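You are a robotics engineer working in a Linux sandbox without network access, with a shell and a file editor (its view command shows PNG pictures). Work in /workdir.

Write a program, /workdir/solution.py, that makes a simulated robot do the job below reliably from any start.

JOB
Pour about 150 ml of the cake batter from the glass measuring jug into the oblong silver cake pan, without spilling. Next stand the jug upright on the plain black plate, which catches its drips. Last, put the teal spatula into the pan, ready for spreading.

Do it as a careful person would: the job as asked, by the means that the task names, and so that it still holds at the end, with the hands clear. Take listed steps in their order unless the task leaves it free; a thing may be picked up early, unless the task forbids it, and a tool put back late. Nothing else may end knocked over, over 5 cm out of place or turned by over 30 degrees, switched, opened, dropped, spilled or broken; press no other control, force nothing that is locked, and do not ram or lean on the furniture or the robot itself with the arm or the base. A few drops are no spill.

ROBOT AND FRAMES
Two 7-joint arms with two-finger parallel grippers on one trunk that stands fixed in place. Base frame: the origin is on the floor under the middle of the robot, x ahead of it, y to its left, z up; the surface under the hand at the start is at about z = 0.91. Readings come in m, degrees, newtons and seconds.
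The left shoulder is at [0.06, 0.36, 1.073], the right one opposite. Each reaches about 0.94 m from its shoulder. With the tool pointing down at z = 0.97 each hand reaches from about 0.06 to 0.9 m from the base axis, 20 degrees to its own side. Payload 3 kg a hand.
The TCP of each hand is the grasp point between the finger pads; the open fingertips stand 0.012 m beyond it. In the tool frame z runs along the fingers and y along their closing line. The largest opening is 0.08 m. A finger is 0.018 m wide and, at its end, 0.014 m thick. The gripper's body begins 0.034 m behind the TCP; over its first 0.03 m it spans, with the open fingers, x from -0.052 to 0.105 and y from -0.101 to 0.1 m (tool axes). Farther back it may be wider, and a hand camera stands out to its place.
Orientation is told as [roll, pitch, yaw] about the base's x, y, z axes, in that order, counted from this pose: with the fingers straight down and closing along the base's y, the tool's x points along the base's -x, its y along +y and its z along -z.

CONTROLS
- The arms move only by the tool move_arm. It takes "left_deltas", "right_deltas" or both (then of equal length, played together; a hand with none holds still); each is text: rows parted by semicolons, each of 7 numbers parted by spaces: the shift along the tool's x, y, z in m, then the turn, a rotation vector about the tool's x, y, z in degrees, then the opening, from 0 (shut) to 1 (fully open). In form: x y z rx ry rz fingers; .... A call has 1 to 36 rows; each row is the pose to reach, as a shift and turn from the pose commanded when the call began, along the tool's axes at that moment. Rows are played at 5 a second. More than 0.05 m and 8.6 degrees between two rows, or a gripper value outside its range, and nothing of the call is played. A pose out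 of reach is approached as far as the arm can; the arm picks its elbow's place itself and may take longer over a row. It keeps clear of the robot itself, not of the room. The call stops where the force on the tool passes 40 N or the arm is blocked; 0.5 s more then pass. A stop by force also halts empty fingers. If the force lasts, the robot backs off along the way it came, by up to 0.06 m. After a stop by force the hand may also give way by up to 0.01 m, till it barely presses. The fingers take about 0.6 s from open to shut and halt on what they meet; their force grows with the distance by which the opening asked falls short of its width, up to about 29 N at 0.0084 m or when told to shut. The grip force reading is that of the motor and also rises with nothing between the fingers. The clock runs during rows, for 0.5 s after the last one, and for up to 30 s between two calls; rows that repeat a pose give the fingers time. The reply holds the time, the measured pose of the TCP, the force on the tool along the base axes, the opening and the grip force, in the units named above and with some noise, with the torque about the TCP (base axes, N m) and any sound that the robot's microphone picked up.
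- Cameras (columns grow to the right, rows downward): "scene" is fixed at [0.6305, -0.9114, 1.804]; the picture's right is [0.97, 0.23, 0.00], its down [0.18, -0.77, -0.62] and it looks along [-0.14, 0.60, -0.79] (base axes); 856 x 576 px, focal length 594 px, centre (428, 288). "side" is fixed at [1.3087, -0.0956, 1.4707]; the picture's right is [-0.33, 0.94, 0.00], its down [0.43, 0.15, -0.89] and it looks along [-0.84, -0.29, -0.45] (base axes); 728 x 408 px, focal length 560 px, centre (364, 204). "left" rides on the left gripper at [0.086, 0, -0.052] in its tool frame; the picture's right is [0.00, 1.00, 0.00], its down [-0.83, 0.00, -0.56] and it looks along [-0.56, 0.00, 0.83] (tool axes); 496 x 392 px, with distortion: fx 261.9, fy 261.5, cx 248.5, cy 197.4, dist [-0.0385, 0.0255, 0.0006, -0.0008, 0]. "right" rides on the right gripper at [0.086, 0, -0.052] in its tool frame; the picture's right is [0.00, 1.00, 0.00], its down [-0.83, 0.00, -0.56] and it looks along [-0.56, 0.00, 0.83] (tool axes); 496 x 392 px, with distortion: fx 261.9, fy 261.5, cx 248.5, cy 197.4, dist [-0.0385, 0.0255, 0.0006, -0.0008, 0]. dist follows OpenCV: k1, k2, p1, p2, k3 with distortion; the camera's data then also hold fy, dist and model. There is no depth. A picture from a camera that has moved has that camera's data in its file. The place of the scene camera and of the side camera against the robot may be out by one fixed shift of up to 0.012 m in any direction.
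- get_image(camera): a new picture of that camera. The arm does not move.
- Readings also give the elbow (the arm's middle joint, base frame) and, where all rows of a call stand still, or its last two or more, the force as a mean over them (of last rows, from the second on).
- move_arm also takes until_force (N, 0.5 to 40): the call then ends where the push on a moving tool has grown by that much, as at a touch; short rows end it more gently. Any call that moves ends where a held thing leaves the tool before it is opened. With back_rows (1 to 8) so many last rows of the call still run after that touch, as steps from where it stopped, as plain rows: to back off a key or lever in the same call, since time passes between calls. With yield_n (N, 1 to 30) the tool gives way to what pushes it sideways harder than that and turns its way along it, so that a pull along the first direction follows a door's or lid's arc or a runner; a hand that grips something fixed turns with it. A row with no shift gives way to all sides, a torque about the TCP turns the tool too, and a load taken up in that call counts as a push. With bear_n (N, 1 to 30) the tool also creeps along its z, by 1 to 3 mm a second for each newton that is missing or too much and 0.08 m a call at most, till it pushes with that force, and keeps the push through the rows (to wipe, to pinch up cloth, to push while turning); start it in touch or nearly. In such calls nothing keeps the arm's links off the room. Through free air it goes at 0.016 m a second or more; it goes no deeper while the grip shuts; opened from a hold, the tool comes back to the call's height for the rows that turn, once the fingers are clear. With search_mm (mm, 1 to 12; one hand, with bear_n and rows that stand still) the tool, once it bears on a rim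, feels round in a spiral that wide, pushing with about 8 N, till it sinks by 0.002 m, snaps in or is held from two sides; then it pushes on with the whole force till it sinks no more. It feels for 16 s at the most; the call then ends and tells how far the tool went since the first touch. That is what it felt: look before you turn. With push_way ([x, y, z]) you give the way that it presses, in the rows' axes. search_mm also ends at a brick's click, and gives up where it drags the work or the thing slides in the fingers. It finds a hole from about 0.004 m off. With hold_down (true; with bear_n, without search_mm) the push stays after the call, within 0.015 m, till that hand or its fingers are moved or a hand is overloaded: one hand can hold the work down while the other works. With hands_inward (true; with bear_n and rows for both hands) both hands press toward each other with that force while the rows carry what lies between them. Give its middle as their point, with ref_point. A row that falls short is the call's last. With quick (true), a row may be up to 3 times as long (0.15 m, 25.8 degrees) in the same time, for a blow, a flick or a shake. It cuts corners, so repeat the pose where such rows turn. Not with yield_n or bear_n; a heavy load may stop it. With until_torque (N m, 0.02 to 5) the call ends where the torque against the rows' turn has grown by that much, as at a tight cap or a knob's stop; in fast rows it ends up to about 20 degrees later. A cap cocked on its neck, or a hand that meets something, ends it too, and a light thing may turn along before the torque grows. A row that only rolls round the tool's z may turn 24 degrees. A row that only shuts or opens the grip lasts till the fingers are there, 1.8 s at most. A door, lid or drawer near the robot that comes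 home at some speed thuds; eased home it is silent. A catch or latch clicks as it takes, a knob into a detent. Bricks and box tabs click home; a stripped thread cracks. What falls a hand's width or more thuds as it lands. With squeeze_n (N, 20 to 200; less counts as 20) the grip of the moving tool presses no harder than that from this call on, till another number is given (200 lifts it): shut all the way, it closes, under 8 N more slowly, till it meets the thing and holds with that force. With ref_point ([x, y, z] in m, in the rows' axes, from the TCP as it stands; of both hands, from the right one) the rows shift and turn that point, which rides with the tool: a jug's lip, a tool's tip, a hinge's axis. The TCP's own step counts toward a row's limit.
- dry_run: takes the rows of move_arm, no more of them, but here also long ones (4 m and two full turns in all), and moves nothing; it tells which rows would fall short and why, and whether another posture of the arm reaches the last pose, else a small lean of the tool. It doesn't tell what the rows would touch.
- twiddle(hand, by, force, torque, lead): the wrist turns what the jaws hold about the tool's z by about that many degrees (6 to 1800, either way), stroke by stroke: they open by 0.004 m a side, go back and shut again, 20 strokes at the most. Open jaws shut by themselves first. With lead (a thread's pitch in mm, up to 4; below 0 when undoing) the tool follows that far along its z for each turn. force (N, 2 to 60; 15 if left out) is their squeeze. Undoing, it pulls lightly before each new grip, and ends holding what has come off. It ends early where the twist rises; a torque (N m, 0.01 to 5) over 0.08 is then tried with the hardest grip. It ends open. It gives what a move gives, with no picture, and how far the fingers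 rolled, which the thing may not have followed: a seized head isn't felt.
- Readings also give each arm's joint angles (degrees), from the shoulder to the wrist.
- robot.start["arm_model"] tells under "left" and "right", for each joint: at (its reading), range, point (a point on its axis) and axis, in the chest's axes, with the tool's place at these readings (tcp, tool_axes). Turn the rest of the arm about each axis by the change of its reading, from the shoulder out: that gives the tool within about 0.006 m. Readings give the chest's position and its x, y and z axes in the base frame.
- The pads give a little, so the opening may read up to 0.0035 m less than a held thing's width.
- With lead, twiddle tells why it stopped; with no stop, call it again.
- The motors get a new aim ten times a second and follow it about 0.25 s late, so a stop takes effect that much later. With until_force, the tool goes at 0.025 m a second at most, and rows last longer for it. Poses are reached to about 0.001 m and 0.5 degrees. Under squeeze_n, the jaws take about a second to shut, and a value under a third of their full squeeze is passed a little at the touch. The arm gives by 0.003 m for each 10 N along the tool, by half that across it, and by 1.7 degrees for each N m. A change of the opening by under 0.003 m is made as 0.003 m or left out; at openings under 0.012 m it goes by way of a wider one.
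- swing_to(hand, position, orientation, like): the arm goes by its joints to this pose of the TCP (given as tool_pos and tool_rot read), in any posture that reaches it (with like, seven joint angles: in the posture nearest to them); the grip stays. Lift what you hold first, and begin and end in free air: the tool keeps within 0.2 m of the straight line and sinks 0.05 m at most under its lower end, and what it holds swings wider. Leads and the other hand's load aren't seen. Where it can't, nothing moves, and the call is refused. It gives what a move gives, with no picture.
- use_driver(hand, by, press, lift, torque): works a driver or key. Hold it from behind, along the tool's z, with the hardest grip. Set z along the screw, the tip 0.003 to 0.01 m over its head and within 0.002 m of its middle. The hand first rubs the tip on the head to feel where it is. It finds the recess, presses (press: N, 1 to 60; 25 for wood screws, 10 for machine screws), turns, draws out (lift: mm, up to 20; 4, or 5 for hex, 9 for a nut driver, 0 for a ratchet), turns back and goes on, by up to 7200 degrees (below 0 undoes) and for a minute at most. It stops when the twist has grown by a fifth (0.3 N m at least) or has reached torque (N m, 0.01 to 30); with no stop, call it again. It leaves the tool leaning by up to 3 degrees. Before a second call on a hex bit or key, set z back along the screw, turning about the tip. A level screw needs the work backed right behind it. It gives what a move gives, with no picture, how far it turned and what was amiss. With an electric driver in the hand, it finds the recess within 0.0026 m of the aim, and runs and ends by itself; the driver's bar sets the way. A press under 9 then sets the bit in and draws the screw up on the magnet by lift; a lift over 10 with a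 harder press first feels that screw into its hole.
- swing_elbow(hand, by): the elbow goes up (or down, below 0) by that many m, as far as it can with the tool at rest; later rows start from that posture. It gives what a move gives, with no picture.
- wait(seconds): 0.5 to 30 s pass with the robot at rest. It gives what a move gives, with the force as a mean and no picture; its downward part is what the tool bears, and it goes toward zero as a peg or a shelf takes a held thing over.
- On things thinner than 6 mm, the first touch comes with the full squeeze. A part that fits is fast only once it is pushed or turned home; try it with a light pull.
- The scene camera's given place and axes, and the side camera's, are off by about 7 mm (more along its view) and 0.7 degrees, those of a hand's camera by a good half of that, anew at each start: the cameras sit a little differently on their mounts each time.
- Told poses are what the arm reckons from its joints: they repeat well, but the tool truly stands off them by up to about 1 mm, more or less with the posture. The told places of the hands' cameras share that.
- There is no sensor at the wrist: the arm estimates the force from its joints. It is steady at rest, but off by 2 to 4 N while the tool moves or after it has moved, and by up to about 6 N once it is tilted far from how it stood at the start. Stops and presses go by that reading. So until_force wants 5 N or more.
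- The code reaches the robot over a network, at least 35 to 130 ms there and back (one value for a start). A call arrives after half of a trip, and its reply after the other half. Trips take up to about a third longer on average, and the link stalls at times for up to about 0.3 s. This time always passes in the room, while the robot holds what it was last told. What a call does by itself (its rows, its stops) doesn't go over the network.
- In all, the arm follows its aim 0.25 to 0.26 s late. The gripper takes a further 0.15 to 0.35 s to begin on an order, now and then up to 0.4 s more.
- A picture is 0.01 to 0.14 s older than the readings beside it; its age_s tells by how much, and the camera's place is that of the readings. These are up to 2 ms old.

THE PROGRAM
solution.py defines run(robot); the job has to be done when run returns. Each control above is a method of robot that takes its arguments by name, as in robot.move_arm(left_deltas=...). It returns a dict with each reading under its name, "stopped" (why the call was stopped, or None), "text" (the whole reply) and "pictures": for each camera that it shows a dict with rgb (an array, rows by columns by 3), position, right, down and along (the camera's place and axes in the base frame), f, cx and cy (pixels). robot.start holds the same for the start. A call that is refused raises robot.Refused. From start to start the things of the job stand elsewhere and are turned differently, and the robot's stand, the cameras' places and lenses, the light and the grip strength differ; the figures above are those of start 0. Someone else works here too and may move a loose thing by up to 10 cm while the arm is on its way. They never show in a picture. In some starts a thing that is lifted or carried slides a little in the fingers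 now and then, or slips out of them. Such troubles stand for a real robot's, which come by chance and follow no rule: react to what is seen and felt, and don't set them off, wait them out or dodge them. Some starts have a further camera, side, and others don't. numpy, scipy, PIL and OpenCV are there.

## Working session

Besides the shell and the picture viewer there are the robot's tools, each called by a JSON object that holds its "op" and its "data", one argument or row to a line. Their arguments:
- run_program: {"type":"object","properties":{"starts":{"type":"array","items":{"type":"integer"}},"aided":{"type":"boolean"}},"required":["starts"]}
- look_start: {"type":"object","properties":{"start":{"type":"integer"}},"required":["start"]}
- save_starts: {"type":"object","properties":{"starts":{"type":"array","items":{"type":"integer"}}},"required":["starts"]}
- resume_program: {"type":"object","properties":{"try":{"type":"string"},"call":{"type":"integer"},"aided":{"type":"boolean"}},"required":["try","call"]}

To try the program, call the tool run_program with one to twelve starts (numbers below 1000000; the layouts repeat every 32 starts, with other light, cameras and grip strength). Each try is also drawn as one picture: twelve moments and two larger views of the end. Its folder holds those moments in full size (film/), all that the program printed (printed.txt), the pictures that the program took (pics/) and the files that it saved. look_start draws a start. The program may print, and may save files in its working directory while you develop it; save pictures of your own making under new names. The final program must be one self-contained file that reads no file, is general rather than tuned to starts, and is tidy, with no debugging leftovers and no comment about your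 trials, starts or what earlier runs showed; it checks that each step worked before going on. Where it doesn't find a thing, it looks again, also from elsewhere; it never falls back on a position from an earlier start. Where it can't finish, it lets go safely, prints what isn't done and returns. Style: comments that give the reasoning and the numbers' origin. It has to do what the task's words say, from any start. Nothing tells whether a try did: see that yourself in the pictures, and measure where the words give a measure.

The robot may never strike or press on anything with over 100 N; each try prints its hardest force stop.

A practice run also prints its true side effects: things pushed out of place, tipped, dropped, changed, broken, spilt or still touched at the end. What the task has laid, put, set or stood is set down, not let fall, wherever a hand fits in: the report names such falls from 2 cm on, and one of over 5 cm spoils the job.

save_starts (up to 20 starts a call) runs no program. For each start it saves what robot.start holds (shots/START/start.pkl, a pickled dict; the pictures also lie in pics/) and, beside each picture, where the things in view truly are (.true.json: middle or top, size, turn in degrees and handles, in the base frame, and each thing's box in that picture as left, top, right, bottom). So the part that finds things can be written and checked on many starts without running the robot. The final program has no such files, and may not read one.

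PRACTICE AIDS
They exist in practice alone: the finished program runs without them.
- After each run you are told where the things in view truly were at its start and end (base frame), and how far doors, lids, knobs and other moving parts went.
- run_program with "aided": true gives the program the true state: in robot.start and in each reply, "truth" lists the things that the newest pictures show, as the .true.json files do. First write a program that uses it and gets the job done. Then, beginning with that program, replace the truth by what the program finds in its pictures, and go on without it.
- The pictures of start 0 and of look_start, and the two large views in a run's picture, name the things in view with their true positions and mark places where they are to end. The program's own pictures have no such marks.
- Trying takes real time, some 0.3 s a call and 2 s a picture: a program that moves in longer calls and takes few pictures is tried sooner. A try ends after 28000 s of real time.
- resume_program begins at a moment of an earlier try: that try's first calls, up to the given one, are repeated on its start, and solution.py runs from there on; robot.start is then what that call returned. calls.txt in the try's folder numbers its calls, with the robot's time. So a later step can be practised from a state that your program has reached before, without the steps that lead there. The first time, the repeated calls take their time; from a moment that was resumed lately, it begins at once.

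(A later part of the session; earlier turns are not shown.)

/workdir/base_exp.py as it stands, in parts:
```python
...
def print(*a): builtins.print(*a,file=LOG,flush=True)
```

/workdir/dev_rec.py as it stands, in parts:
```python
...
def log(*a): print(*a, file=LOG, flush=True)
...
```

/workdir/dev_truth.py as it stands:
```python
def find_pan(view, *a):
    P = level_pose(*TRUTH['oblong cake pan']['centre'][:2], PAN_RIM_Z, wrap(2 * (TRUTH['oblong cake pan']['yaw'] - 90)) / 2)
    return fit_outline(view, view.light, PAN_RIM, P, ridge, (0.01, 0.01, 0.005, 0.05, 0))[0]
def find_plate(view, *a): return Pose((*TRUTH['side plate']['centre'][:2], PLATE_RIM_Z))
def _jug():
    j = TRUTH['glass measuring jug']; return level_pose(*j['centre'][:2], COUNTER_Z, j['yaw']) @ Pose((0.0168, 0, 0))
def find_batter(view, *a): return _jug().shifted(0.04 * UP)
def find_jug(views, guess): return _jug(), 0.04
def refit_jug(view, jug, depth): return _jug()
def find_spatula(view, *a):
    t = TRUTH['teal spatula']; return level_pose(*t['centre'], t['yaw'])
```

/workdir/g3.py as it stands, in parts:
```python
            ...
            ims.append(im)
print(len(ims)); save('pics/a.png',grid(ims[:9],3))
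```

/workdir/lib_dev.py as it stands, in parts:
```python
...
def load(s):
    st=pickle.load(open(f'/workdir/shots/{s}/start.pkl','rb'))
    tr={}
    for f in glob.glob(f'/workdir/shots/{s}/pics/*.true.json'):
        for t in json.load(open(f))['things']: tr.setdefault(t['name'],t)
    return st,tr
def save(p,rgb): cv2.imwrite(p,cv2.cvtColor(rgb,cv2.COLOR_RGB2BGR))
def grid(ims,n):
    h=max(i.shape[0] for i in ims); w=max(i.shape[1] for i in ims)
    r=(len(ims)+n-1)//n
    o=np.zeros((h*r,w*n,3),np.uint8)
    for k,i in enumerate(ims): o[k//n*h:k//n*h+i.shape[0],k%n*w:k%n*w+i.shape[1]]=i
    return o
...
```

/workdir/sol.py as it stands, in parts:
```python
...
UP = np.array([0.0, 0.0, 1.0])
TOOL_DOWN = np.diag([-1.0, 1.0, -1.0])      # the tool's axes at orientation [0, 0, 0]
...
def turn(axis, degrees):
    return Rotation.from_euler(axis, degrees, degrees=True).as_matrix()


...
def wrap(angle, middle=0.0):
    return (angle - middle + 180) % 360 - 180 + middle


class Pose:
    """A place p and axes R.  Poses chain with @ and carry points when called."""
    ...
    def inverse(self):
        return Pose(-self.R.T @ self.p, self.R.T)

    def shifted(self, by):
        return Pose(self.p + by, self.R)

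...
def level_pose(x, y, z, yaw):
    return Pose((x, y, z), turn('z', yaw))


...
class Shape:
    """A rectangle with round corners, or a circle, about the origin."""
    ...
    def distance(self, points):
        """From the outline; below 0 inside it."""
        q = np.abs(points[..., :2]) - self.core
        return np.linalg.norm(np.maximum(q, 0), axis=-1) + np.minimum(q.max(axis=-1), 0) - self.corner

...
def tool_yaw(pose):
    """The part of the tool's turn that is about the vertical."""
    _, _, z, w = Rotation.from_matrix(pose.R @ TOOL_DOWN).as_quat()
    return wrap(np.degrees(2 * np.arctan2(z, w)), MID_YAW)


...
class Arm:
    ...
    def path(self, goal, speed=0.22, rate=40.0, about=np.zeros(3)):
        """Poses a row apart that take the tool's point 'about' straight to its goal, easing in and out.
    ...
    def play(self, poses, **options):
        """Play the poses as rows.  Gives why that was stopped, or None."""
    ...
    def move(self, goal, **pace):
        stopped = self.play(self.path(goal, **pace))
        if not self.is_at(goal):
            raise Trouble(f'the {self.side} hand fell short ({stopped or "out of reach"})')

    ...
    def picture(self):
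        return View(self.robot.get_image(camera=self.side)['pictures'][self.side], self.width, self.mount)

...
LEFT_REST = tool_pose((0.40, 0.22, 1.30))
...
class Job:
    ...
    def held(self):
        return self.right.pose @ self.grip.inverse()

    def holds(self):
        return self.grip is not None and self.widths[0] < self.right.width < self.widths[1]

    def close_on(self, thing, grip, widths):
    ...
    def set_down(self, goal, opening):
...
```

```bash
cd /workdir; for r in 002_start3 003_start14 004_start0 005_start0; do echo "=== $r"; cat runs/$r/log.txt runs/$r/printed.txt 2>/dev/null | cut -c1-220 | head -24; done
```

```text
=== 002_start3
[{'name': 'glass measuring jug', 'centre': [0.605, -0.456, 0.965], 'size': [0.176, 0.124, 0.111], 'yaw': -91.0, 'tilt': 0, 'foot_top_z': [0.91, 1.021]}, {'name': 'oblong cake pan', 'centre': [0.665, -0.132, 0.953], 'size
(0, 0, 0.25) 2.4 [0.5509, -0.4559, 1.1407] [0.0, 0.1, 0.0] F [0.0, 0.1, 0.4] T [-0.08, -0.11, -0.15] w 0.08 0.0 q [-14.9, -10.6, 3.6, 120.1, 0.7, 70.6, -11.6]
time: 2.4
left_tool_pos: [0.4858, -0.0031, 1.3034]
left_tool_rot: [0.0, 0.0, 0.1]
left_wrist_force: [2.5, -0.6, -0.3]
left_ft_torque: [0.08, 0.31, 0.09]
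left_gripper_width: 0.08
left_grip_force: 0.1
left_joint angles: [37.5, 3.1, 3.1, 80.2, -0.2, 96.6, 40.7]
left_elbow: [0.136, 0.2959, 1.3838]
right_tool_pos: [0.5509, -0.4559, 1.1407]
right_tool_rot: [0.0, 0.1, 0.0]
right_wrist_force: [0.0, 0.1, 0.4]
right_ft_torque: [-0.08, -0.11, -0.15]
right_gripper_width: 0.08
right_grip_force: 0.0
right_joint angles: [-14.9, -10.6, 3.6, 120.1, 0.7, 70.6, -11.6]
right_elbow: [0.0841, -0.3611, 1.3991]
right joints allow a turn about the tool's z of: [130.0, -200.0]
chest position: [0.0, -0.0, 1.0729]
chest axes: [[1.0, 0.0001, 0.0], [-0.0001, 1.0, 0.0], [0.0, 0.0, 1.0]] []
taken ['right']
(0, 0, 0.18) 3.8 [0.5906, -0.4562, 1.0824] [0.0, 0.1, 0.0] F [-0.4, 0.0, 0.7] T [-0.01, -0.05, -0.17] w 0.08 0.0 q [-14.3, -1.9, 4.0, 119.0, 0.1, 62.9, -10.4]
=== 003_start14
    {'name': 'glass measuring jug', 'centre': [0.603, -0.417, 0.965], 'size': [0.176, 0.124, 0.111], 'yaw': -7.0, 'tilt': 0, 'foot_top_z': [0.91, 1.021]}
at 5.0 [0.542, -0.4092, 1.0016] [-0.1, 0.2, -7.0] F [-0.4, 0.5, -0.3] T [0.07, -0.12, 0.08] w 0.0479 0.0 q [-1.2, -5.6, -4.6, 136.0, -0.7, 49.7, 1.7]
shut 7.3 [0.5418, -0.4091, 1.0016] [-0.1, 0.1, -7.0] F [-1.2, 0.7, 0.7] T [0.22, 0.08, 0.08] w 0.014 41.8 q [-1.2, -5.6, -4.6, 136.1, -0.7, 49.7, 1.7]
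    {'name': 'glass measuring jug', 'centre': [0.603, -0.417, 0.965], 'size': [0.176, 0.124, 0.111], 'yaw': -7.0, 'tilt': 0, 'foot_top_z': [0.91, 1.021]}
lift 9.5 [0.5424, -0.4091, 1.0149] [-0.1, 0.7, -7.0] F [0.1, -0.1, -7.0] T [0.08, 0.18, -0.15] w 0.014 42.1 q [-1.2, -6.5, -4.5, 134.7, -0.8, 52.4, 1.8]
    {'name': 'glass measuring jug', 'centre': [0.599, -0.416, 0.971], 'size': [0.176, 0.124, 0.111], 'yaw': -7.0, 'tilt': 6, 'foot_top_z': [0.907, 1.036]}
down 11.5 [0.5417, -0.409, 1.0023] [-0.1, -0.1, -7.0] F [-2.5, 0.7, 1.1] T [-0.13, -0.2, 0.12] w 0.014 42.1 q [-1.2, -5.8, -4.5, 136.3, -0.8, 49.4, 1.7]
open 14.1 [0.5418, -0.409, 1.0019] [-0.1, -0.1, -7.0] F [0.0, 0.4, 0.1] T [-0.06, 0.04, 0.06] w 0.0479 0.1 q [-1.2, -5.8, -4.5, 136.3, -0.8, 49.3, 1.7]
    {'name': 'glass measuring jug', 'centre': [0.602, -0.417, 0.965], 'size': [0.176, 0.124, 0.111], 'yaw': -7.0, 'tilt': 0, 'foot_top_z': [0.91, 1.021]}
at 21.2 [0.539, -0.4089, 1.0036] [0.0, -29.7, -6.9] F [0.7, 1.2, -0.2] T [-0.07, 0.1, 0.1] w 0.0479 0.0 q [-4.3, -13.2, -2.4, 156.7, -5.7, 6.8, 5.7]
shut 23.6 [0.5388, -0.4089, 1.0031] [0.0, -29.8, -6.9] F [0.9, 1.3, 0.8] T [0.01, 0.03, 0.07] w 0.0136 42.0 q [-4.1, -13.2, -2.6, 156.8, -5.6, 6.5, 5.5]
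    {'name': 'glass measuring jug', 'centre': [0.602, -0.417, 0.965], 'size': [0.176, 0.124, 0.111], 'yaw': -7.0, 'tilt': 0, 'foot_top_z': [0.91, 1.021]}
lift 25.8 [0.5395, -0.4088, 1.0162] [-0.1, -29.2, -6.9] F [1.6, 1.7, -7.8] T [-0.04, 0.33, -0.1] w 0.014 42.5 q [-3.9, -15.1, -2.7, 155.8, -5.3, 10.0, 5.3]
    {'name': 'glass measuring jug', 'centre': [0.598, -0.416, 0.971], 'size': [0.176, 0.124, 0.111], 'yaw': -7.0, 'tilt': 6, 'foot_top_z': [0.907, 1.036]}
down 27.8 [0.5385, -0.4091, 1.0033] [0.0, -30.5, -6.9] F [0.1, 1.9, 0.6] T [-0.1, -0.24, 0.15] w 0.0136 42.4 q [-4.4, -13.2, -2.4, 157.3, -5.9, 5.4, 5.7]
open 30.3 [0.5386, -0.4091, 1.0034] [0.1, -29.8, -7.0] F [1.2, 1.7, -0.3] T [-0.03, 0.04, 0.13] w 0.0479 0.1 q [-4.0, -13.3, -2.8, 156.9, -5.4, 6.6, 5.3]
    {'name': 'glass measuring jug', 'centre': [0.601, -0.417, 0.965], 'size': [0.176, 0.124, 0.111], 'yaw': -7.0, 'tilt': 0, 'foot_top_z': [0.91, 1.021]}
at 36.9 [0.5006, -0.4046, 1.0619] [0.2, -59.5, -7.2] F [2.0, 3.0, -0.1] T [0.08, 0.06, -0.1] w 0.0479 0.0 q [-14.2, -19.2, 8.1, 172.6, -1.9, -33.1, 4.2]
shut 39.7 [0.5009, -0.4044, 1.0619] [0.2, -59.5, -7.2] F [2.4, 2.7, -0.3] T [0.13, 0.02, -0.12] w 0.0 32.1 q [-14.3, -19.1, 8.3, 172.5, -1.8, -33.1, 4.2]
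    {'name': 'glass measuring jug', 'centre': [0.601, -0.417, 0.965], 'size': [0.176, 0.124, 0.111], 'yaw': -7.0, 'tilt': 0, 'foot_top_z': [0.91, 1.021]}
lift 41.9 [0.5015, -0.4045, 1.0771] [0.2, -59.5, -7.2] F [2.2, 3.4, -1.3] T [0.06, -0.06, -0.26] w 0.0 32.1 q [-13.5, -22.5, 7.1, 172.1, -2.9, -29.3, 5.0]
    {'name': 'glass measuring jug', 'centre': [0.601, -0.417, 0.965], 'size': [0.176, 0.124, 0.111], 'yaw': -7.0, 'tilt': 0, 'foot_top_z': [0.91, 1.021]}
lift 44.3 [0.5017, -0.4045, 1.1021] [0.2, -59.5, -7.2] F [2.1, 3.5, -1.6] T [0.02, 0.0, -0.35] w 0.0 32.0 q [-11.9, -27.7, 5.1, 171.2, -4.2, -23.1, 5.8]
wait 49.8 [0.5017, -0.4046, 1.102] [0.2, -59.5, -7.2] F [2.2, 3.5, -1.7] T [0.02, 0.0, -0.35] w 0.0 32.3 q [-11.9, -27.7, 5.1, 171.2, -4.2, -23.1, 5.8]
=== 004_start0
    ([0.545, -0.444, 0.965], -96.0, 0, [0.91, 1.021])
at 5.7 [0.5511, -0.3846, 0.9952] [-10.0, -0.1, -5.7] F [-1.0, 0.8, -0.1] T [-0.11, 0.04, 0.11] w 0.08 0.1 q [2.6, -3.3, -2.8, 134.5, -13.2, 50.5, 14.2]
shut 8.1 [0.551, -0.3843, 0.9955] [-9.3, -0.1, -6.0] F [-0.7, 1.6, -0.9] T [0.28, 0.02, -0.05] w 0.0538 27.9 q [2.6, -3.4, -2.9, 134.5, -12.3, 50.4, 13.7]
    ([0.545, -0.444, 0.965], -95.0, 0, [0.91, 1.021])
lift 10.7 [0.551, -0.3846, 1.0098] [-9.8, 0.1, -6.1] F [-2.1, 0.1, -6.9] T [0.38, -0.23, 0.07] w 0.0536 27.5 q [2.7, -4.6, -2.7, 133.5, -12.5, 52.9, 13.8]
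    ([0.545, -0.445, 0.981], -95.0, 1, [0.923, 1.038])
lift 13.0 [0.5513, -0.385, 1.0346] [-9.8, 0.1, -6.1] F [-0.2, -1.1, -7.9] T [0.47, -0.11, -0.02] w 0.0536 27.6 q [2.8, -6.5, -2.7, 131.7, -12.1, 56.5, 13.0]
wait 23.6 [0.5513, -0.385, 1.0346] [-9.8, 0.1, -6.1] F [-0.2, -1.0, -8.1] T [0.47, -0.1, -0.01] w 0.0536 27.0 q [2.8, -6.5, -2.7, 131.7, -12.1, 56.5, 13.0]
    ([0.545, -0.445, 1.005], -95.0, 1, [0.948, 1.063])
down 26.9 [0.5514, -0.385, 0.9951] [-9.8, 0.1, -6.1] F [-1.2, -0.4, -9.8] T [0.49, -0.27, 0.11] w 0.0536 26.9 q [2.5, -3.3, -2.7, 134.4, -12.8, 50.7, 14.2]
open 29.3 [0.5514, -0.385, 0.995] [-9.8, 0.1, -6.1] F [-1.5, 0.2, -0.1] T [-0.14, -0.32, 0.13] w 0.0796 0.0 q [2.5, -3.2, -2.7, 134.4, -12.8, 50.7, 14.1]
    ([0.544, -0.447, 0.965], -96.0, 0, [0.91, 1.021])
at 36.6 [0.5504, -0.3875, 0.9922] [0.1, 0.0, -6.0] F [-0.9, 0.4, -2.1] T [-0.17, -0.06, 0.05] w 0.0796 0.0 q [2.5, -3.8, -5.7, 135.5, -0.4, 48.2, 3.0]
shut 39.0 [0.5503, -0.3876, 0.9923] [0.1, 0.0, -5.9] F [-1.1, 0.4, -1.7] T [-0.21, -0.13, 0.09] w 0.0511 28.9 q [2.5, -3.8, -5.8, 135.5, -0.3, 48.2, 2.9]
    ([0.544, -0.447, 0.965], -96.0, 0, [0.91, 1.021])
lift 41.3 [0.5505, -0.3881, 1.0064] [-0.1, 0.2, -6.0] F [-1.4, 0.5, -6.8] T [0.5, -0.2, 0.03] w 0.0506 27.3 q [2.5, -4.9, -5.7, 134.5, -0.7, 50.6, 3.2]
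    ([0.544, -0.446, 0.973], -96.0, 4, [0.911, 1.035])
    ([0.544, -0.446, 0.973], -96.0, 4, [0.911, 1.035])
down 43.6 [0.5512, -0.3869, 0.9956] [-1.5, 0.0, -5.9] F [-1.0, 3.4, 1.7] T [-0.39, -0.1, 0.1] w 0.0501 27.0 q [2.6, -3.8, -5.3, 135.1, -2.5, 48.9, 4.9]
open 47.5 [0.5509, -0.387, 0.9959] [-2.5, 0.4, -6.0] F [-1.7, 0.5, 0.1] T [-0.02, -0.12, 0.02] w 0.08 0.0 q [2.6, -3.7, -5.0, 134.8, -3.7, 49.5, 6.0]
    ([0.544, -0.446, 0.965], -96.0, 0, [0.91, 1.021])
at 55.3 [0.5499, -0.3867, 0.9969] [-19.8, 0.0, -5.8] F [-1.5, 1.1, 2.1] T [0.07, -0.13, 0.13] w 0.08 0.1 q [1.7, -2.4, 0.8, 133.2, -24.2, 54.7, 23.4]
shut 58.4 [0.5505, -0.3869, 0.9965] [-19.1, 0.3, -6.2] F [-1.0, 2.1, 0.8] T [0.14, -0.14, 0.27] w 0.0552 26.9 q [1.6, -2.2, 0.7, 133.0, -23.3, 54.8, 22.9]
    ([0.543, -0.45, 0.967], -97.0, 5, [0.905, 1.029])
=== 005_start0
at 27.7 [0.5512, -0.3853, 0.9963] [-12.0, 0.1, -5.8] F [-1.1, 0.5, 1.3] T [-0.16, -0.22, 0.0] w 0.08 0.0 q [0.7, -3.1, -0.4, 134.0, -15.3, 51.5, 16.0]
shut 30.2 [0.5513, -0.3848, 0.9966] [-11.2, 0.0, -5.8] F [-0.9, 2.2, 2.1] T [0.42, -0.01, 0.01] w 0.0547 29.0 q [0.7, -3.3, -0.5, 134.1, -14.4, 51.2, 15.3]
lift 34.7 [0.5509, -0.3849, 1.1057] [-11.8, 0.1, -5.9] F [-2.5, -0.2, -9.2] T [0.42, -0.27, -0.02] w 0.0538 26.0 q [1.2, -10.3, -0.1, 125.1, -12.7, 67.2, 12.2]
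over 40.3 [0.6074, -0.0544, 1.0811] [-11.6, 0.0, 2.9] F [-1.2, 0.6, -5.9] T [0.51, -0.05, 0.01] w 0.0538 26.3 q [18.2, 17.5, 16.0, 93.6, -15.2, 76.2, 35.4]
STOP stopped in row 11 (right hand): the held thing left the tool; the commanded pose is now the measured one
t45 47.2 [0.6087, -0.0822, 1.1426] [33.2, 0.0, 3.2] F [-1.9, -1.0, -6.8] T [0.4, -0.34, -0.16] w 0.0428 29.3 q [3.4, 4.5, 16.0, 107.6, 34.8, 62.7, 1.2]
t45 56.0 [0.6092, -0.0821, 1.1422] [33.2, 0.0, 3.2] F [-1.6, -0.2, -7.0] T [0.34, -0.19, -0.07] w 0.0428 29.0 q [3.4, 4.6, 16.0, 107.5, 34.8, 62.7, 1.2]
STOP stopped in row 9 (right hand): the held thing left the tool; the commanded pose is now the measured one
up 60.0 [0.6077, -0.0585, 1.1231] [11.8, -0.2, 2.9] F [-1.1, -0.5, -0.9] T [0.09, -0.07, -0.06] w 0.0 22.8 q [9.9, 9.3, 17.3, 101.0, 8.8, 65.4, 20.5]
Traceback (most recent call last):
  File "solution.py", line 70, in run
    tilt(0,th-10); tilt(th-10,th,1.0); a.show('t%d'%th); pic('t%d_0'%th); pic('t%d_0'%th,'side')
    ~~~~^^^^^^^^^
  File "solution.py", line 67, in tilt
    n=int(np.ceil(abs(t1-t0)/w)); a.play([pose(t) for t in np.linspace(t0,t1,n+1)[1:]]+[pose(t1)])
                                  ~~~~~~^^^^^^^^^^^^^^^^^^^^^^^^^^^^^^^^^^^^^^^^^^^^^^^^^^^^^^^^^^
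  File "solution.py", line 19, in play
    s.last=s.robot.move_arm(**{s.side+'_deltas':';'.join(rows)},**kw)
           ~~~~~~~~~~~~~~~~^^^^^^^^^^^^^^^^^^^^^^^^^^^^^^^^^^^^^^^^^^
```

```bash
cd /workdir; cat > dev_grip.py <<'E'
def wall_grip(side, bearing=-22):
    return Pose(R=turn('z', bearing)) @ Pose((-0.055, 0, 0.078), turn('y', -7) @ turn('z', 90 * side) @ TOOL_DOWN)
def _run(robot):
    job = Job(robot); a = job.right
    job.left.move(LEFT_REST); job.pan = find_pan(a.picture())
    def show(tag):
        r = a.reply; a.picture(); t = TRUTH['glass measuring jug']
        log(tag, r['time'], 'z %.3f' % job.held.p[2], 'w', a.width, 'g', r['right_grip_force'], 'Fz', r['right_wrist_force'][2], 'in hand', (1000 * (job.held.inverse()(t['centre']) - (-0.0168, 0, 0.055))).round(0), 'tilt', t['tilt'], 'dyaw', round(wrap(t['yaw'] - job.held.yaw)), (r['stopped'] or '')[-70:-40])
    for cycle in range(3):
        a.picture(); jug = _jug()
        if TRUTH['glass measuring jug']['tilt'] > 5: return
        grip = wall_grip(1); a.opening = 0.04
        a.move((jug @ grip @ Pose((0, 0, -0.065))).shifted(0.04 * UP)); a.move(jug @ grip @ Pose((0, 0, -0.045)))
        job.close_on(jug, grip, (0.001, 0.02))
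        show('shut')
        a.play(a.path(jug.shifted(0.11 * UP) @ grip, speed=0.06)); show('lift')
        for k in range(6):
            if not job.holds(): break
            goal = jug.shifted((0, 0.1 * (k % 2 == 0), 0.11)) @ Pose(R=turn('y', 25 * (k == 2)))
            a.play(a.path(goal @ grip, 0.1, 20, grip.inverse().p)); show('side')
        if job.holds(): job.set_down(jug, 0.04)
        else: robot.wait(seconds=2)
E
cat sol.py dev_rec.py dev_truth.py dev_grip.py > solution.py
```

```text
(no output)
```

{"op": "run_program", "data": {
  "starts": [0,8,11],
  "aided": true
}}

```text
start 0: the program ran to its end; ended at 103 s after 77 calls; force stops 0; side effects: none; picture: runs/017_start0/film.png
truly, at the start (base frame, m): glass measuring jug middle [0.545, -0.444, 0.965], turned -96.0 degrees; oblong cake pan middle [0.615, -0.182, 0.953], turned 93.0 degrees; side plate middle [0.738, -0.484, 0.92], turned -96.0 degrees; teal spatula middle [0.367, -0.445, 0.915], turned 89.0 degrees; hand mixer speed slider middle [0.405, -0.693, 1.065], slid to 0.0 (shut 0.0, open 0.012); beater eject button middle [0.374, -0.695, 1.064], slid to -0.0 (shut 0.0, open 0.004); hand mixer middle [0.37, -0.704, 0.985], turned 94.0 degrees
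truly, at the end (base frame, m): glass measuring jug middle [0.55, -0.442, 0.965], turned -100.0 degrees; oblong cake pan middle [0.615, -0.182, 0.953], turned 93.0 degrees; side plate middle [0.738, -0.484, 0.92], turned -96.0 degrees; teal spatula middle [0.367, -0.445, 0.915], turned 89.0 degrees; hand mixer speed slider middle [0.405, -0.693, 1.065], slid to 0.0 (shut 0.0, open 0.012); beater eject button middle [0.374, -0.695, 1.064], slid to -0.0 (shut 0.0, open 0.004); hand mixer middle [0.37, -0.704, 0.985], turned 94.0 degrees; far left burner knob middle [0.485, 0.319, 0.926], turned to 0.0 degrees (shut 0.0, open 200.0); measuring spoon middle [0.466, -0.779, 0.929], turned -65.0 degrees; far right burner knob middle [0.583, 0.319, 0.926], turned to 0.0 degrees (shut 0.0, open 200.0); large measuring cup middle [0.573, -0.803, 0.942], turned 60.0 degrees; leaf-patterned plate middle [0.536, -0.822, 0.922], turned 100.0 degrees
truly, parts that move: hand mixer speed slider slides from 0 (shut) to 12 (open) mm: 0 at the start, 0 to 0 on the way, 0 at the end; beater eject button slides from 0 (shut) to 4 (open) mm: -0 at the start, -0 to -0 on the way, -0 at the end; far left burner knob turns from 0 (shut) to 200 (open) degrees: 0 at the start, 0 to 0 on the way, 0 at the end; far right burner knob turns from 0 (shut) to 200 (open) degrees: 0 at the start, 0 to 0 on the way, 0 at the end; top peninsula drawer slides from 0 (shut) to 475 (open) mm: 0 at the start, 0 to 0 on the way, 0 at the end; second peninsula drawer slides from 0 (shut) to 475 (open) mm: 0 at the start, 0 to 0 on the way, 0 at the end

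start 8: the program ran to its end; ended at 106 s after 77 calls; force stops 0; side effects: none; picture: runs/017_start8/film.png
truly, at the start (base frame, m): glass measuring jug middle [0.66, -0.518, 0.965], turned 90.0 degrees; oblong cake pan middle [0.715, -0.182, 0.953], turned 93.0 degrees; side plate middle [0.883, -0.477, 0.92], turned -156.0 degrees; teal spatula middle [0.467, -0.444, 0.915], turned 89.0 degrees; beater eject button middle [0.474, -0.695, 1.064], slid to -0.0 (shut 0.0, open 0.004); hand mixer speed slider middle [0.505, -0.692, 1.065], slid to 0.0 (shut 0.0, open 0.012); hand mixer middle [0.47, -0.704, 0.985], turned 95.0 degrees
truly, at the end (base frame, m): glass measuring jug middle [0.657, -0.524, 0.965], turned 85.0 degrees; oblong cake pan middle [0.715, -0.182, 0.953], turned 93.0 degrees; side plate middle [0.883, -0.477, 0.92], turned -156.0 degrees; teal spatula middle [0.467, -0.444, 0.915], turned 89.0 degrees; hand mixer middle [0.47, -0.704, 0.985], turned 95.0 degrees; measuring spoon middle [0.566, -0.778, 0.929], turned -65.0 degrees; large measuring cup middle [0.674, -0.803, 0.942], turned 61.0 degrees; leaf-patterned plate middle [0.636, -0.822, 0.922], turned 100.0 degrees; ornate teaspoon middle [0.555, -0.841, 0.931], turned -25.0 degrees; steel beater middle [0.555, -0.828, 0.942], turned 11.0 degrees; steel beater middle [0.59, -0.841, 0.946], turned 94.0 degrees; top peninsula drawer middle [0.667, -0.335, 0.777], slid to 0.0 (shut 0.0, open 0.475); steel mixer bowl middle [0.782, -0.866, 1.029], turned 109.0 degrees; hand mixer cord middle [0.523, -0.883, 0.929]; clear bowl cover middle [0.79, -0.891, 1.142], turned 90.0 degrees; small measuring cup middle [0.388, -0.846, 0.931], turned 68.0 degrees
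truly, parts that move: beater eject button slides from 0 (shut) to 4 (open) mm: -0 at the start, -0 to -0 on the way, -0 at the end; hand mixer speed slider slides from 0 (shut) to 12 (open) mm: 0 at the start, 0 to 0 on the way, 0 at the end; far left burner knob turns from 0 (shut) to 200 (open) degrees: 0 at the start, 0 to 0 on the way, 0 at the end; top peninsula drawer slides from 0 (shut) to 475 (open) mm: 0 at the start, 0 to 0 on the way, 0 at the end

start 11: the program ran to its end; ended at 104 s after 77 calls; force stops 0; side effects: none; picture: runs/017_start11/film.png
truly, at the start (base frame, m): glass measuring jug middle [0.509, -0.445, 0.965], turned 68.0 degrees; oblong cake pan middle [0.615, -0.132, 0.953], turned 93.0 degrees; side plate middle [0.771, -0.442, 0.92], turned 57.0 degrees; teal spatula middle [0.361, -0.384, 0.915], turned 84.0 degrees; beater eject button middle [0.374, -0.645, 1.064], slid to -0.0 (shut 0.0, open 0.004); hand mixer speed slider middle [0.405, -0.642, 1.065], slid to 0.0 (shut 0.0, open 0.012); hand mixer middle [0.37, -0.654, 0.985], turned 95.0 degrees
truly, at the end (base frame, m): glass measuring jug middle [0.5, -0.445, 0.965], turned 62.0 degrees; oblong cake pan middle [0.615, -0.132, 0.953], turned 93.0 degrees; side plate middle [0.771, -0.442, 0.92], turned 57.0 degrees; teal spatula middle [0.361, -0.384, 0.915], turned 84.0 degrees; hand mixer middle [0.37, -0.654, 0.985], turned 95.0 degrees; measuring spoon middle [0.466, -0.728, 0.929], turned -65.0 degrees; leaf-patterned plate middle [0.536, -0.772, 0.922], turned 100.0 degrees; large measuring cup middle [0.574, -0.753, 0.942], turned 61.0 degrees; ornate teaspoon middle [0.455, -0.791, 0.931], turned -25.0 degrees; top peninsula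 drawer middle [0.567, -0.285, 0.777], slid to 0.0 (shut 0.0, open 0.475); steel beater middle [0.455, -0.778, 0.942], turned 11.0 degrees; hand mixer cord middle [0.423, -0.833, 0.929]; steel beater middle [0.49, -0.791, 0.946], turned 94.0 degrees; far left burner knob middle [0.485, 0.369, 0.926], turned to 0.0 degrees (shut 0.0, open 200.0); small measuring cup middle [0.288, -0.796, 0.931], turned 68.0 degrees; steel mixer bowl middle [0.682, -0.816, 1.029], turned 109.0 degrees
truly, parts that move: beater eject button slides from 0 (shut) to 4 (open) mm: -0 at the start, -0 to -0 on the way, -0 at the end; hand mixer speed slider slides from 0 (shut) to 12 (open) mm: 0 at the start, 0 to 0 on the way, 0 at the end; far left burner knob turns from 0 (shut) to 200 (open) degrees: 0 at the start, 0 to 0 on the way, 0 at the end; far right burner knob turns from 0 (shut) to 200 (open) degrees: 0 at the start, 0 to 0 on the way, 0 at the end; top peninsula drawer slides from 0 (shut) to 475 (open) mm: 0 at the start, 0 to 0 on the way, 0 at the end
```

```bash
cd /workdir; for d in runs/017_*; do echo == $d; grep -v STOP $d/log.txt | cut -c1-200; done
```

```text
== runs/017_start0
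shut 10.4 z 0.910 w 0.0055 g 29.0 Fz 2.8 in hand [-1. -1. -0.] tilt 0 dyaw 0 
lift 13.3 z 1.019 w 0.0055 g 28.7 Fz -8.4 in hand [-1. -0. -1.] tilt 2 dyaw 0 
side 15.5 z 1.020 w 0.0055 g 29.4 Fz -6.9 in hand [-1.  0. -1.] tilt 1 dyaw -1 
side 17.6 z 1.020 w 0.0055 g 28.8 Fz -7.4 in hand [-2. -1. -0.] tilt 1 dyaw -1 
side 20.1 z 1.020 w 0.0055 g 28.8 Fz -9.0 in hand [-2. -0. -0.] tilt 26 dyaw -1 
side 22.7 z 1.019 w 0.0055 g 29.1 Fz -7.0 in hand [-1. -1. -0.] tilt 2 dyaw 0 
side 24.9 z 1.019 w 0.0055 g 28.9 Fz -9.0 in hand [-1. -0. -0.] tilt 1 dyaw 0 
side 27.0 z 1.021 w 0.0055 g 28.8 Fz -7.9 in hand [-1. -1. -4.] tilt 1 dyaw -1 
shut 44.0 z 0.911 w 0.0055 g 29.0 Fz -0.1 in hand [-1. -0. -1.] tilt 0 dyaw -1 
lift 46.9 z 1.019 w 0.0055 g 29.2 Fz -6.6 in hand [-2. -0. -1.] tilt 2 dyaw -2 
side 49.0 z 1.019 w 0.0055 g 28.9 Fz -9.4 in hand [-1. -0. -1.] tilt 1 dyaw -1 
side 51.1 z 1.021 w 0.0055 g 29.1 Fz -7.0 in hand [-2.  0. -1.] tilt 1 dyaw -2 
side 53.8 z 1.021 w 0.0053 g 29.0 Fz -8.1 in hand [-1.  0. -3.] tilt 25 dyaw -2 
side 56.5 z 1.019 w 0.0051 g 29.0 Fz -7.7 in hand [ 0.  2. -8.] tilt 3 dyaw -4 
side 58.6 z 1.020 w 0.0046 g 29.4 Fz -8.2 in hand [  0.   2. -11.] tilt 4 dyaw -7 
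side 60.7 z 1.021 w 0.0046 g 28.6 Fz -7.1 in hand [  0.   3. -12.] tilt 4 dyaw -7 
shut 76.4 z 0.911 w 0.0055 g 29.3 Fz -0.9 in hand [-1. -0. -1.] tilt 0 dyaw 0 
lift 79.3 z 1.019 w 0.0055 g 28.7 Fz -9.1 in hand [-1. -1. -2.] tilt 2 dyaw -1 
side 81.5 z 1.020 w 0.0055 g 29.3 Fz -7.6 in hand [-1. -0. -1.] tilt 1 dyaw 0 
side 83.4 z 1.020 w 0.0055 g 29.0 Fz -8.8 in hand [-1. -0. -1.] tilt 1 dyaw 0 
side 86.0 z 1.020 w 0.0055 g 28.9 Fz -8.7 in hand [-1.  0. -1.] tilt 26 dyaw 0 
side 88.5 z 1.019 w 0.0055 g 29.1 Fz -9.3 in hand [-2.  0. -2.] tilt 2 dyaw -1 
side 90.7 z 1.020 w 0.0055 g 29.2 Fz -9.4 in hand [-1. -0. -2.] tilt 1 dyaw -1 
side 92.8 z 1.021 w 0.0055 g 28.9 Fz -8.6 in hand [-2. -0. -2.] tilt 1 dyaw -1 
== runs/017_start11
shut 11.9 z 0.911 w 0.0055 g 32.6 Fz 1.8 in hand [-2.  0. -1.] tilt 0 dyaw 0 
lift 15.0 z 1.018 w 0.0055 g 33.0 Fz -7.3 in hand [-2.  0. -1.] tilt 2 dyaw 0 
side 17.2 z 1.021 w 0.0055 g 33.0 Fz -6.8 in hand [-2.  0. -2.] tilt 1 dyaw 0 
side 19.2 z 1.020 w 0.0055 g 32.6 Fz -7.7 in hand [-1.  1. -1.] tilt 1 dyaw 0 
side 21.8 z 1.020 w 0.0055 g 32.9 Fz -6.3 in hand [-2.  1. -1.] tilt 26 dyaw 0 
side 24.3 z 1.020 w 0.0055 g 33.3 Fz -7.2 in hand [-2. -0. -2.] tilt 1 dyaw 0 
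side 26.4 z 1.020 w 0.0055 g 33.5 Fz -7.3 in hand [-2.  0. -1.] tilt 1 dyaw 0 
side 28.4 z 1.020 w 0.0055 g 32.7 Fz -6.2 in hand [-2. -0. -1.] tilt 1 dyaw 0 
shut 46.0 z 0.911 w 0.0055 g 32.9 Fz 1.2 in hand [-2.  0. -1.] tilt 0 dyaw 0 
lift 48.9 z 1.018 w 0.0055 g 33.4 Fz -8.1 in hand [-1.  0. -8.] tilt 2 dyaw -2 
side 51.0 z 1.021 w 0.0055 g 32.9 Fz -7.2 in hand [-1.  1. -8.] tilt 1 dyaw -1 
side 53.0 z 1.021 w 0.0055 g 33.6 Fz -7.7 in hand [-1.  0. -8.] tilt 1 dyaw -1 
side 55.6 z 1.019 w 0.0055 g 33.4 Fz -5.9 in hand [-1.  0. -8.] tilt 26 dyaw -1 
side 58.1 z 1.021 w 0.0055 g 33.1 Fz -7.6 in hand [-2.  0. -8.] tilt 2 dyaw -1 
side 60.3 z 1.020 w 0.0055 g 33.7 Fz -7.4 in hand [-1.  1. -8.] tilt 2 dyaw -1 
side 62.2 z 1.019 w 0.0052 g 32.8 Fz -7.3 in hand [ -1.   1. -13.] tilt 3 dyaw -4 
shut 77.4 z 0.911 w 0.0055 g 33.0 Fz 0.1 in hand [-2.  1. -1.] tilt 0 dyaw 0 
lift 80.3 z 1.018 w 0.0055 g 33.2 Fz -7.3 in hand [-1.  1. -8.] tilt 3 dyaw -2 
side 82.4 z 1.021 w 0.0055 g 32.9 Fz -7.3 in hand [-1.  0. -7.] tilt 1 dyaw -1 
side 85.2 z 1.021 w 0.0055 g 33.0 Fz -8.3 in hand [-1.  0. -8.] tilt 2 dyaw -2 
side 87.8 z 1.019 w 0.0052 g 33.1 Fz -7.3 in hand [  0.   1. -11.] tilt 25 dyaw -4 
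side 90.2 z 1.021 w 0.0052 g 33.4 Fz -7.5 in hand [ -0.   2. -12.] tilt 3 dyaw -4 
side 92.5 z 1.020 w 0.0052 g 33.0 Fz -7.6 in hand [ -0.   2. -12.] tilt 3 dyaw -3 
side 94.6 z 1.020 w 0.0046 g 33.1 Fz -7.3 in hand [  1.   3. -16.] tilt 4 dyaw -6 
== runs/017_start8
shut 12.9 z 0.910 w 0.0055 g 39.8 Fz 0.1 in hand [-2.  1. -0.] tilt 0 dyaw -1 
lift 15.7 z 1.019 w 0.0055 g 40.2 Fz -7.9 in hand [-2.  0. -1.] tilt 2 dyaw -1 
side 18.0 z 1.020 w 0.0055 g 39.8 Fz -7.6 in hand [-2.  1.  0.] tilt 1 dyaw -1 
side 20.2 z 1.021 w 0.0055 g 40.1 Fz -6.8 in hand [-1.  1. -1.] tilt 1 dyaw -1 
side 22.6 z 1.021 w 0.0053 g 39.3 Fz -7.0 in hand [-1.  1. -3.] tilt 25 dyaw -2 
side 25.1 z 1.020 w 0.0055 g 40.2 Fz -6.9 in hand [-1.  1. -3.] tilt 2 dyaw -3 
side 27.1 z 1.021 w 0.0055 g 39.9 Fz -7.1 in hand [-1.  1. -3.] tilt 2 dyaw -2 
side 29.3 z 1.019 w 0.0053 g 40.5 Fz -7.2 in hand [-1.  1. -3.] tilt 2 dyaw -2 
shut 45.8 z 0.911 w 0.0055 g 39.7 Fz 0.3 in hand [-2.  1. -1.] tilt 0 dyaw -2 
lift 48.7 z 1.019 w 0.0055 g 39.8 Fz -7.6 in hand [-2.  0. -1.] tilt 2 dyaw -2 
side 50.7 z 1.020 w 0.0055 g 39.9 Fz -7.5 in hand [-2.  1. -1.] tilt 1 dyaw -2 
side 52.8 z 1.019 w 0.0055 g 40.0 Fz -7.9 in hand [-2.  1. -1.] tilt 1 dyaw -2 
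side 55.2 z 1.022 w 0.0053 g 39.8 Fz -7.7 in hand [-2.  1. -2.] tilt 25 dyaw -3 
side 57.7 z 1.019 w 0.0055 g 40.0 Fz -7.0 in hand [-2.  1. -1.] tilt 1 dyaw -2 
side 59.8 z 1.021 w 0.0055 g 39.9 Fz -7.6 in hand [-2.  1. -1.] tilt 1 dyaw -2 
side 62.0 z 1.020 w 0.0055 g 40.1 Fz -7.0 in hand [-1.  1. -1.] tilt 1 dyaw -2 
shut 78.6 z 0.911 w 0.0055 g 40.3 Fz 0.5 in hand [-2.  0. -1.] tilt 0 dyaw -1 
lift 81.5 z 1.019 w 0.0055 g 40.0 Fz -7.6 in hand [-2.  1. -1.] tilt 2 dyaw -2 
side 83.5 z 1.021 w 0.0055 g 39.8 Fz -7.7 in hand [-2.  0. -1.] tilt 1 dyaw -1 
side 85.6 z 1.020 w 0.0055 g 40.2 Fz -7.2 in hand [-1.  1. -1.] tilt 1 dyaw -2 
side 88.0 z 1.020 w 0.0055 g 40.3 Fz -7.4 in hand [-1.  1. -1.] tilt 26 dyaw -1 
side 90.7 z 1.021 w 0.0055 g 40.2 Fz -6.9 in hand [-1.  1. -1.] tilt 2 dyaw -2 
side 92.8 z 1.020 w 0.0055 g 39.8 Fz -7.2 in hand [-2. -0. -1.] tilt 1 dyaw -1 
side 94.8 z 1.020 w 0.0055 g 39.5 Fz -7.3 in hand [-2.  1. -1.] tilt 1 dyaw -1 
```

```bash
cd /workdir; cat > g4.py <<'E'
from sol import *
from lib_dev import load
st,tr=load(0); print([j['range'] for j in st['arm_model']['right']['joints']] if 'joints' in st['arm_model']['right'] else st['arm_model']['right']); print(tr['hand mixer'])
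def wall_grip(side, bearing):
    return Pose(R=turn('z', bearing)) @ Pose((-0.055, 0, 0.078), turn('y', -7) @ turn('z', 90 * side) @ TOOL_DOWN)
pts=np.array([(x,y,-0.045) for x in (-0.035,0.035) for y in np.linspace(-.101,.101,9)]+[(0.105,y,-0.045) for y in (-.02,.02)]+[(-0.052,0,-0.06)])
for s in range(20):
    st,tr=load(s); j=tr['glass measuring jug']; J=level_pose(*j['centre'][:2],0.91,j['yaw'])@Pose((0.0168,0,0)); pan=np.array(tr['oblong cake pan']['centre'])
    M=level_pose(pan[0]-0.245,pan[1]-0.522,0,94); sh=Shape(0.085,0.06,0.03)
    o=[]
    for side in (1,-1):
        for b in (-24,24):
            T=J@wall_grip(side,b); P=T(pts)
            o.append('%+d%+d y%4.0f mix %3.0f bowl %3.0f far %3.0f'%(side,b,tool_yaw(T),1000*sh.distance(M.inverse()(P)).min(),1000*(np.linalg.norm(P[:,:2]-pan[:2]-(0.067,-0.684),axis=1).min()-0.12),1000*np.linalg.norm(P[:,:2]-pan[:2],axis=1).max()))
    print('%2d %4.0f'%(s,j['yaw']),' | '.join(o))
E
python g4.py; cat > g5.py <<'E'
import pickle
from lib_dev import *
ims=[]
for s,idx in ((0,(2,3,5,11,17)),(11,(20,21,23,26,27))):
    R=pickle.load(open(f'runs/017_start{s}/rec.pkl','rb'))
    for i in idx[:4]+idx[4:]:
        im=R[i]['pic']['rgb'].copy(); cv2.putText(im,f'{s} {i}',(5,20),0,.6,(255,255,0),2); ims.append(im)
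save('pics/a.png',grid(ims[:4]+ims[5:9],4))
E
python g5.py
```

```text
{'at': [4.91, -41.67, -6.66, 127.65, -4.49, 93.75, -0.38], 'range': [[-164.0, 164.0], [-99.0, 99.0], [-164.0, 164.0], [6.0, 174.0], [-164.0, 164.0], [-33.0, 179.0], [-209.0, 119.0]], 'point': [[0.06, -0.36, 0.0], [0.06, -0.36, 0.0], [-0.1493, -0.378, 0.236], [-0.0875, -0.3823, 0.2905], [0.2901, -0.3911, 0.3981], [0.2901, -0.3911, 0.3981], [0.3782, -0.3918, 0.2912]], 'axis': [[0.0, 0.0, 1.0], [-0.0856, 0.9963, 0.0], [-0.6624, -0.0569, 0.747], [0.0014, 0.997, 0.0771], [0.9978, -0.0065, 0.0665], [0.0066, 1.0, -0.001], [0.0011, -0.001, -1.0]], 'slides': [False, False, False, False, False, False, False], 'tcp': [0.3783, -0.3919, 0.1912], 'tool_axes': [[-1.0, 0.0, -0.0011], [0.0, 1.0, -0.001], [0.0011, -0.001, -1.0]]}
{'name': 'hand mixer', 'centre': [0.37, -0.704, 0.985], 'size': [0.104, 0.198, 0.15], 'yaw': 94.0, 'tilt': 0, 'foot_top_z': [0.91, 1.061], 'handles': [[0.348, -0.697, 1.043]], 'box': [206, 139, 271, 225]}
 0  -96 +1-24 y -30 mix 165 bowl 256 far 336 | +1+24 y  18 mix 157 bowl 270 far 340 | -1-24 y 150 mix 165 bowl 256 far 336 | -1+24 y 198 mix 157 bowl 270 far 340
 1  -83 +1-24 y -17 mix 125 bowl 134 far 440 | +1+24 y  31 mix  68 bowl 141 far 445 | -1-24 y 163 mix 125 bowl 134 far 440 | -1+24 y 211 mix 123 bowl 141 far 445
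 2  105 +1-24 y 171 mix 128 bowl  94 far 478 | +1+24 y 219 mix 198 bowl 103 far 467 | -1-24 y  -9 mix 105 bowl  94 far 478 | -1+24 y  39 mix 141 bowl 103 far 467
 3  -91 +1-24 y -25 mix 121 bowl 193 far 394 | +1+24 y  23 mix  99 bowl 206 far 399 | -1-24 y 155 mix 121 bowl 193 far 394 | -1+24 y 203 mix 130 bowl 206 far 399
 4  177 +1-24 y-117 mix 101 bowl  56 far 515 | +1+24 y -69 mix 117 bowl 136 far 457 | -1-24 y  63 mix 101 bowl  54 far 535 | -1+24 y 111 mix 117 bowl  80 far 488
 5 -125 +1-24 y -59 mix 140 bowl 255 far 359 | +1+24 y -11 mix 137 bowl 243 far 350 | -1-24 y 121 mix 140 bowl 205 far 365 | -1+24 y 169 mix 137 bowl 243 far 350
 6  105 +1-24 y 171 mix  49 bowl 146 far 469 | +1+24 y 219 mix 133 bowl 135 far 441 | -1-24 y  -9 mix  49 bowl 146 far 469 | -1+24 y  39 mix  79 bowl 135 far 441
 7  -89 +1-24 y -23 mix  91 bowl 200 far 407 | +1+24 y  25 mix  79 bowl 214 far 414 | -1-24 y 157 mix  91 bowl 200 far 407 | -1+24 y 205 mix  97 bowl 214 far 414
 8   90 +1-24 y 156 mix  38 bowl 136 far 488 | +1+24 y 204 mix 127 bowl 102 far 481 | -1-24 y -24 mix  38 bowl 136 far 488 | -1+24 y  24 mix  75 bowl 102 far 481
 9   53 +1-24 y 119 mix  71 bowl 205 far 414 | +1+24 y 167 mix  75 bowl 167 far 431 | -1-24 y -61 mix  71 bowl 259 far 414 | -1+24 y -13 mix  75 bowl 167 far 431
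10 -152 +1-24 y -86 mix 132 bowl 232 far 356 | +1+24 y -38 mix 148 bowl 248 far 359 | -1-24 y  94 mix 132 bowl 177 far 400 | -1+24 y 142 mix 148 bowl 239 far 359
11   68 +1-24 y 134 mix  12 bowl 177 far 474 | +1+24 y 182 mix  60 bowl 140 far 477 | -1-24 y -46 mix  12 bowl 233 far 474 | -1+24 y   2 mix  55 bowl 140 far 477
12  -43 +1-24 y  23 mix 140 bowl 252 far 357 | +1+24 y  71 mix  73 bowl 241 far 411 | -1-24 y 203 mix 147 bowl 252 far 357 | -1+24 y-109 mix 128 bowl 241 far 363
13   15 +1-24 y  81 mix  18 bowl 197 far 473 | +1+24 y 129 mix   1 bowl 132 far 510 | -1-24 y -99 mix  71 bowl 199 far 434 | -1+24 y -51 mix   1 bowl 187 far 510
14   -7 +1-24 y  59 mix 108 bowl 240 far 381 | +1+24 y 107 mix  72 bowl 189 far 421 | -1-24 y-121 mix 160 bowl 240 far 339 | -1+24 y -73 mix  72 bowl 244 far 413
15   56 +1-24 y 122 mix  51 bowl 198 far 434 | +1+24 y 170 mix  61 bowl 160 far 448 | -1-24 y -58 mix  51 bowl 252 far 434 | -1+24 y -10 mix  61 bowl 160 far 448
16  -94 +1-24 y -28 mix 101 bowl 207 far 400 | +1+24 y  20 mix  97 bowl 217 far 406 | -1-24 y 152 mix 101 bowl 207 far 400 | -1+24 y 200 mix 101 bowl 217 far 406
17   71 +1-24 y 137 mix  46 bowl 203 far 440 | +1+24 y 185 mix  83 bowl 168 far 439 | -1-24 y -43 mix  46 bowl 252 far 440 | -1+24 y   5 mix  83 bowl 168 far 439
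18  -45 +1-24 y  21 mix 122 bowl 199 far 388 | +1+24 y  69 mix  70 bowl 189 far 431 | -1-24 y 201 mix 162 bowl 199 far 388 | -1+24 y-111 mix 125 bowl 189 far 383
19    9 +1-24 y  75 mix 131 bowl 272 far 353 | +1+24 y 123 mix  94 bowl 212 far 391 | -1-24 y-105 mix 187 bowl 286 far 311 | -1+24 y -57 mix  94 bowl 268 far 391
```

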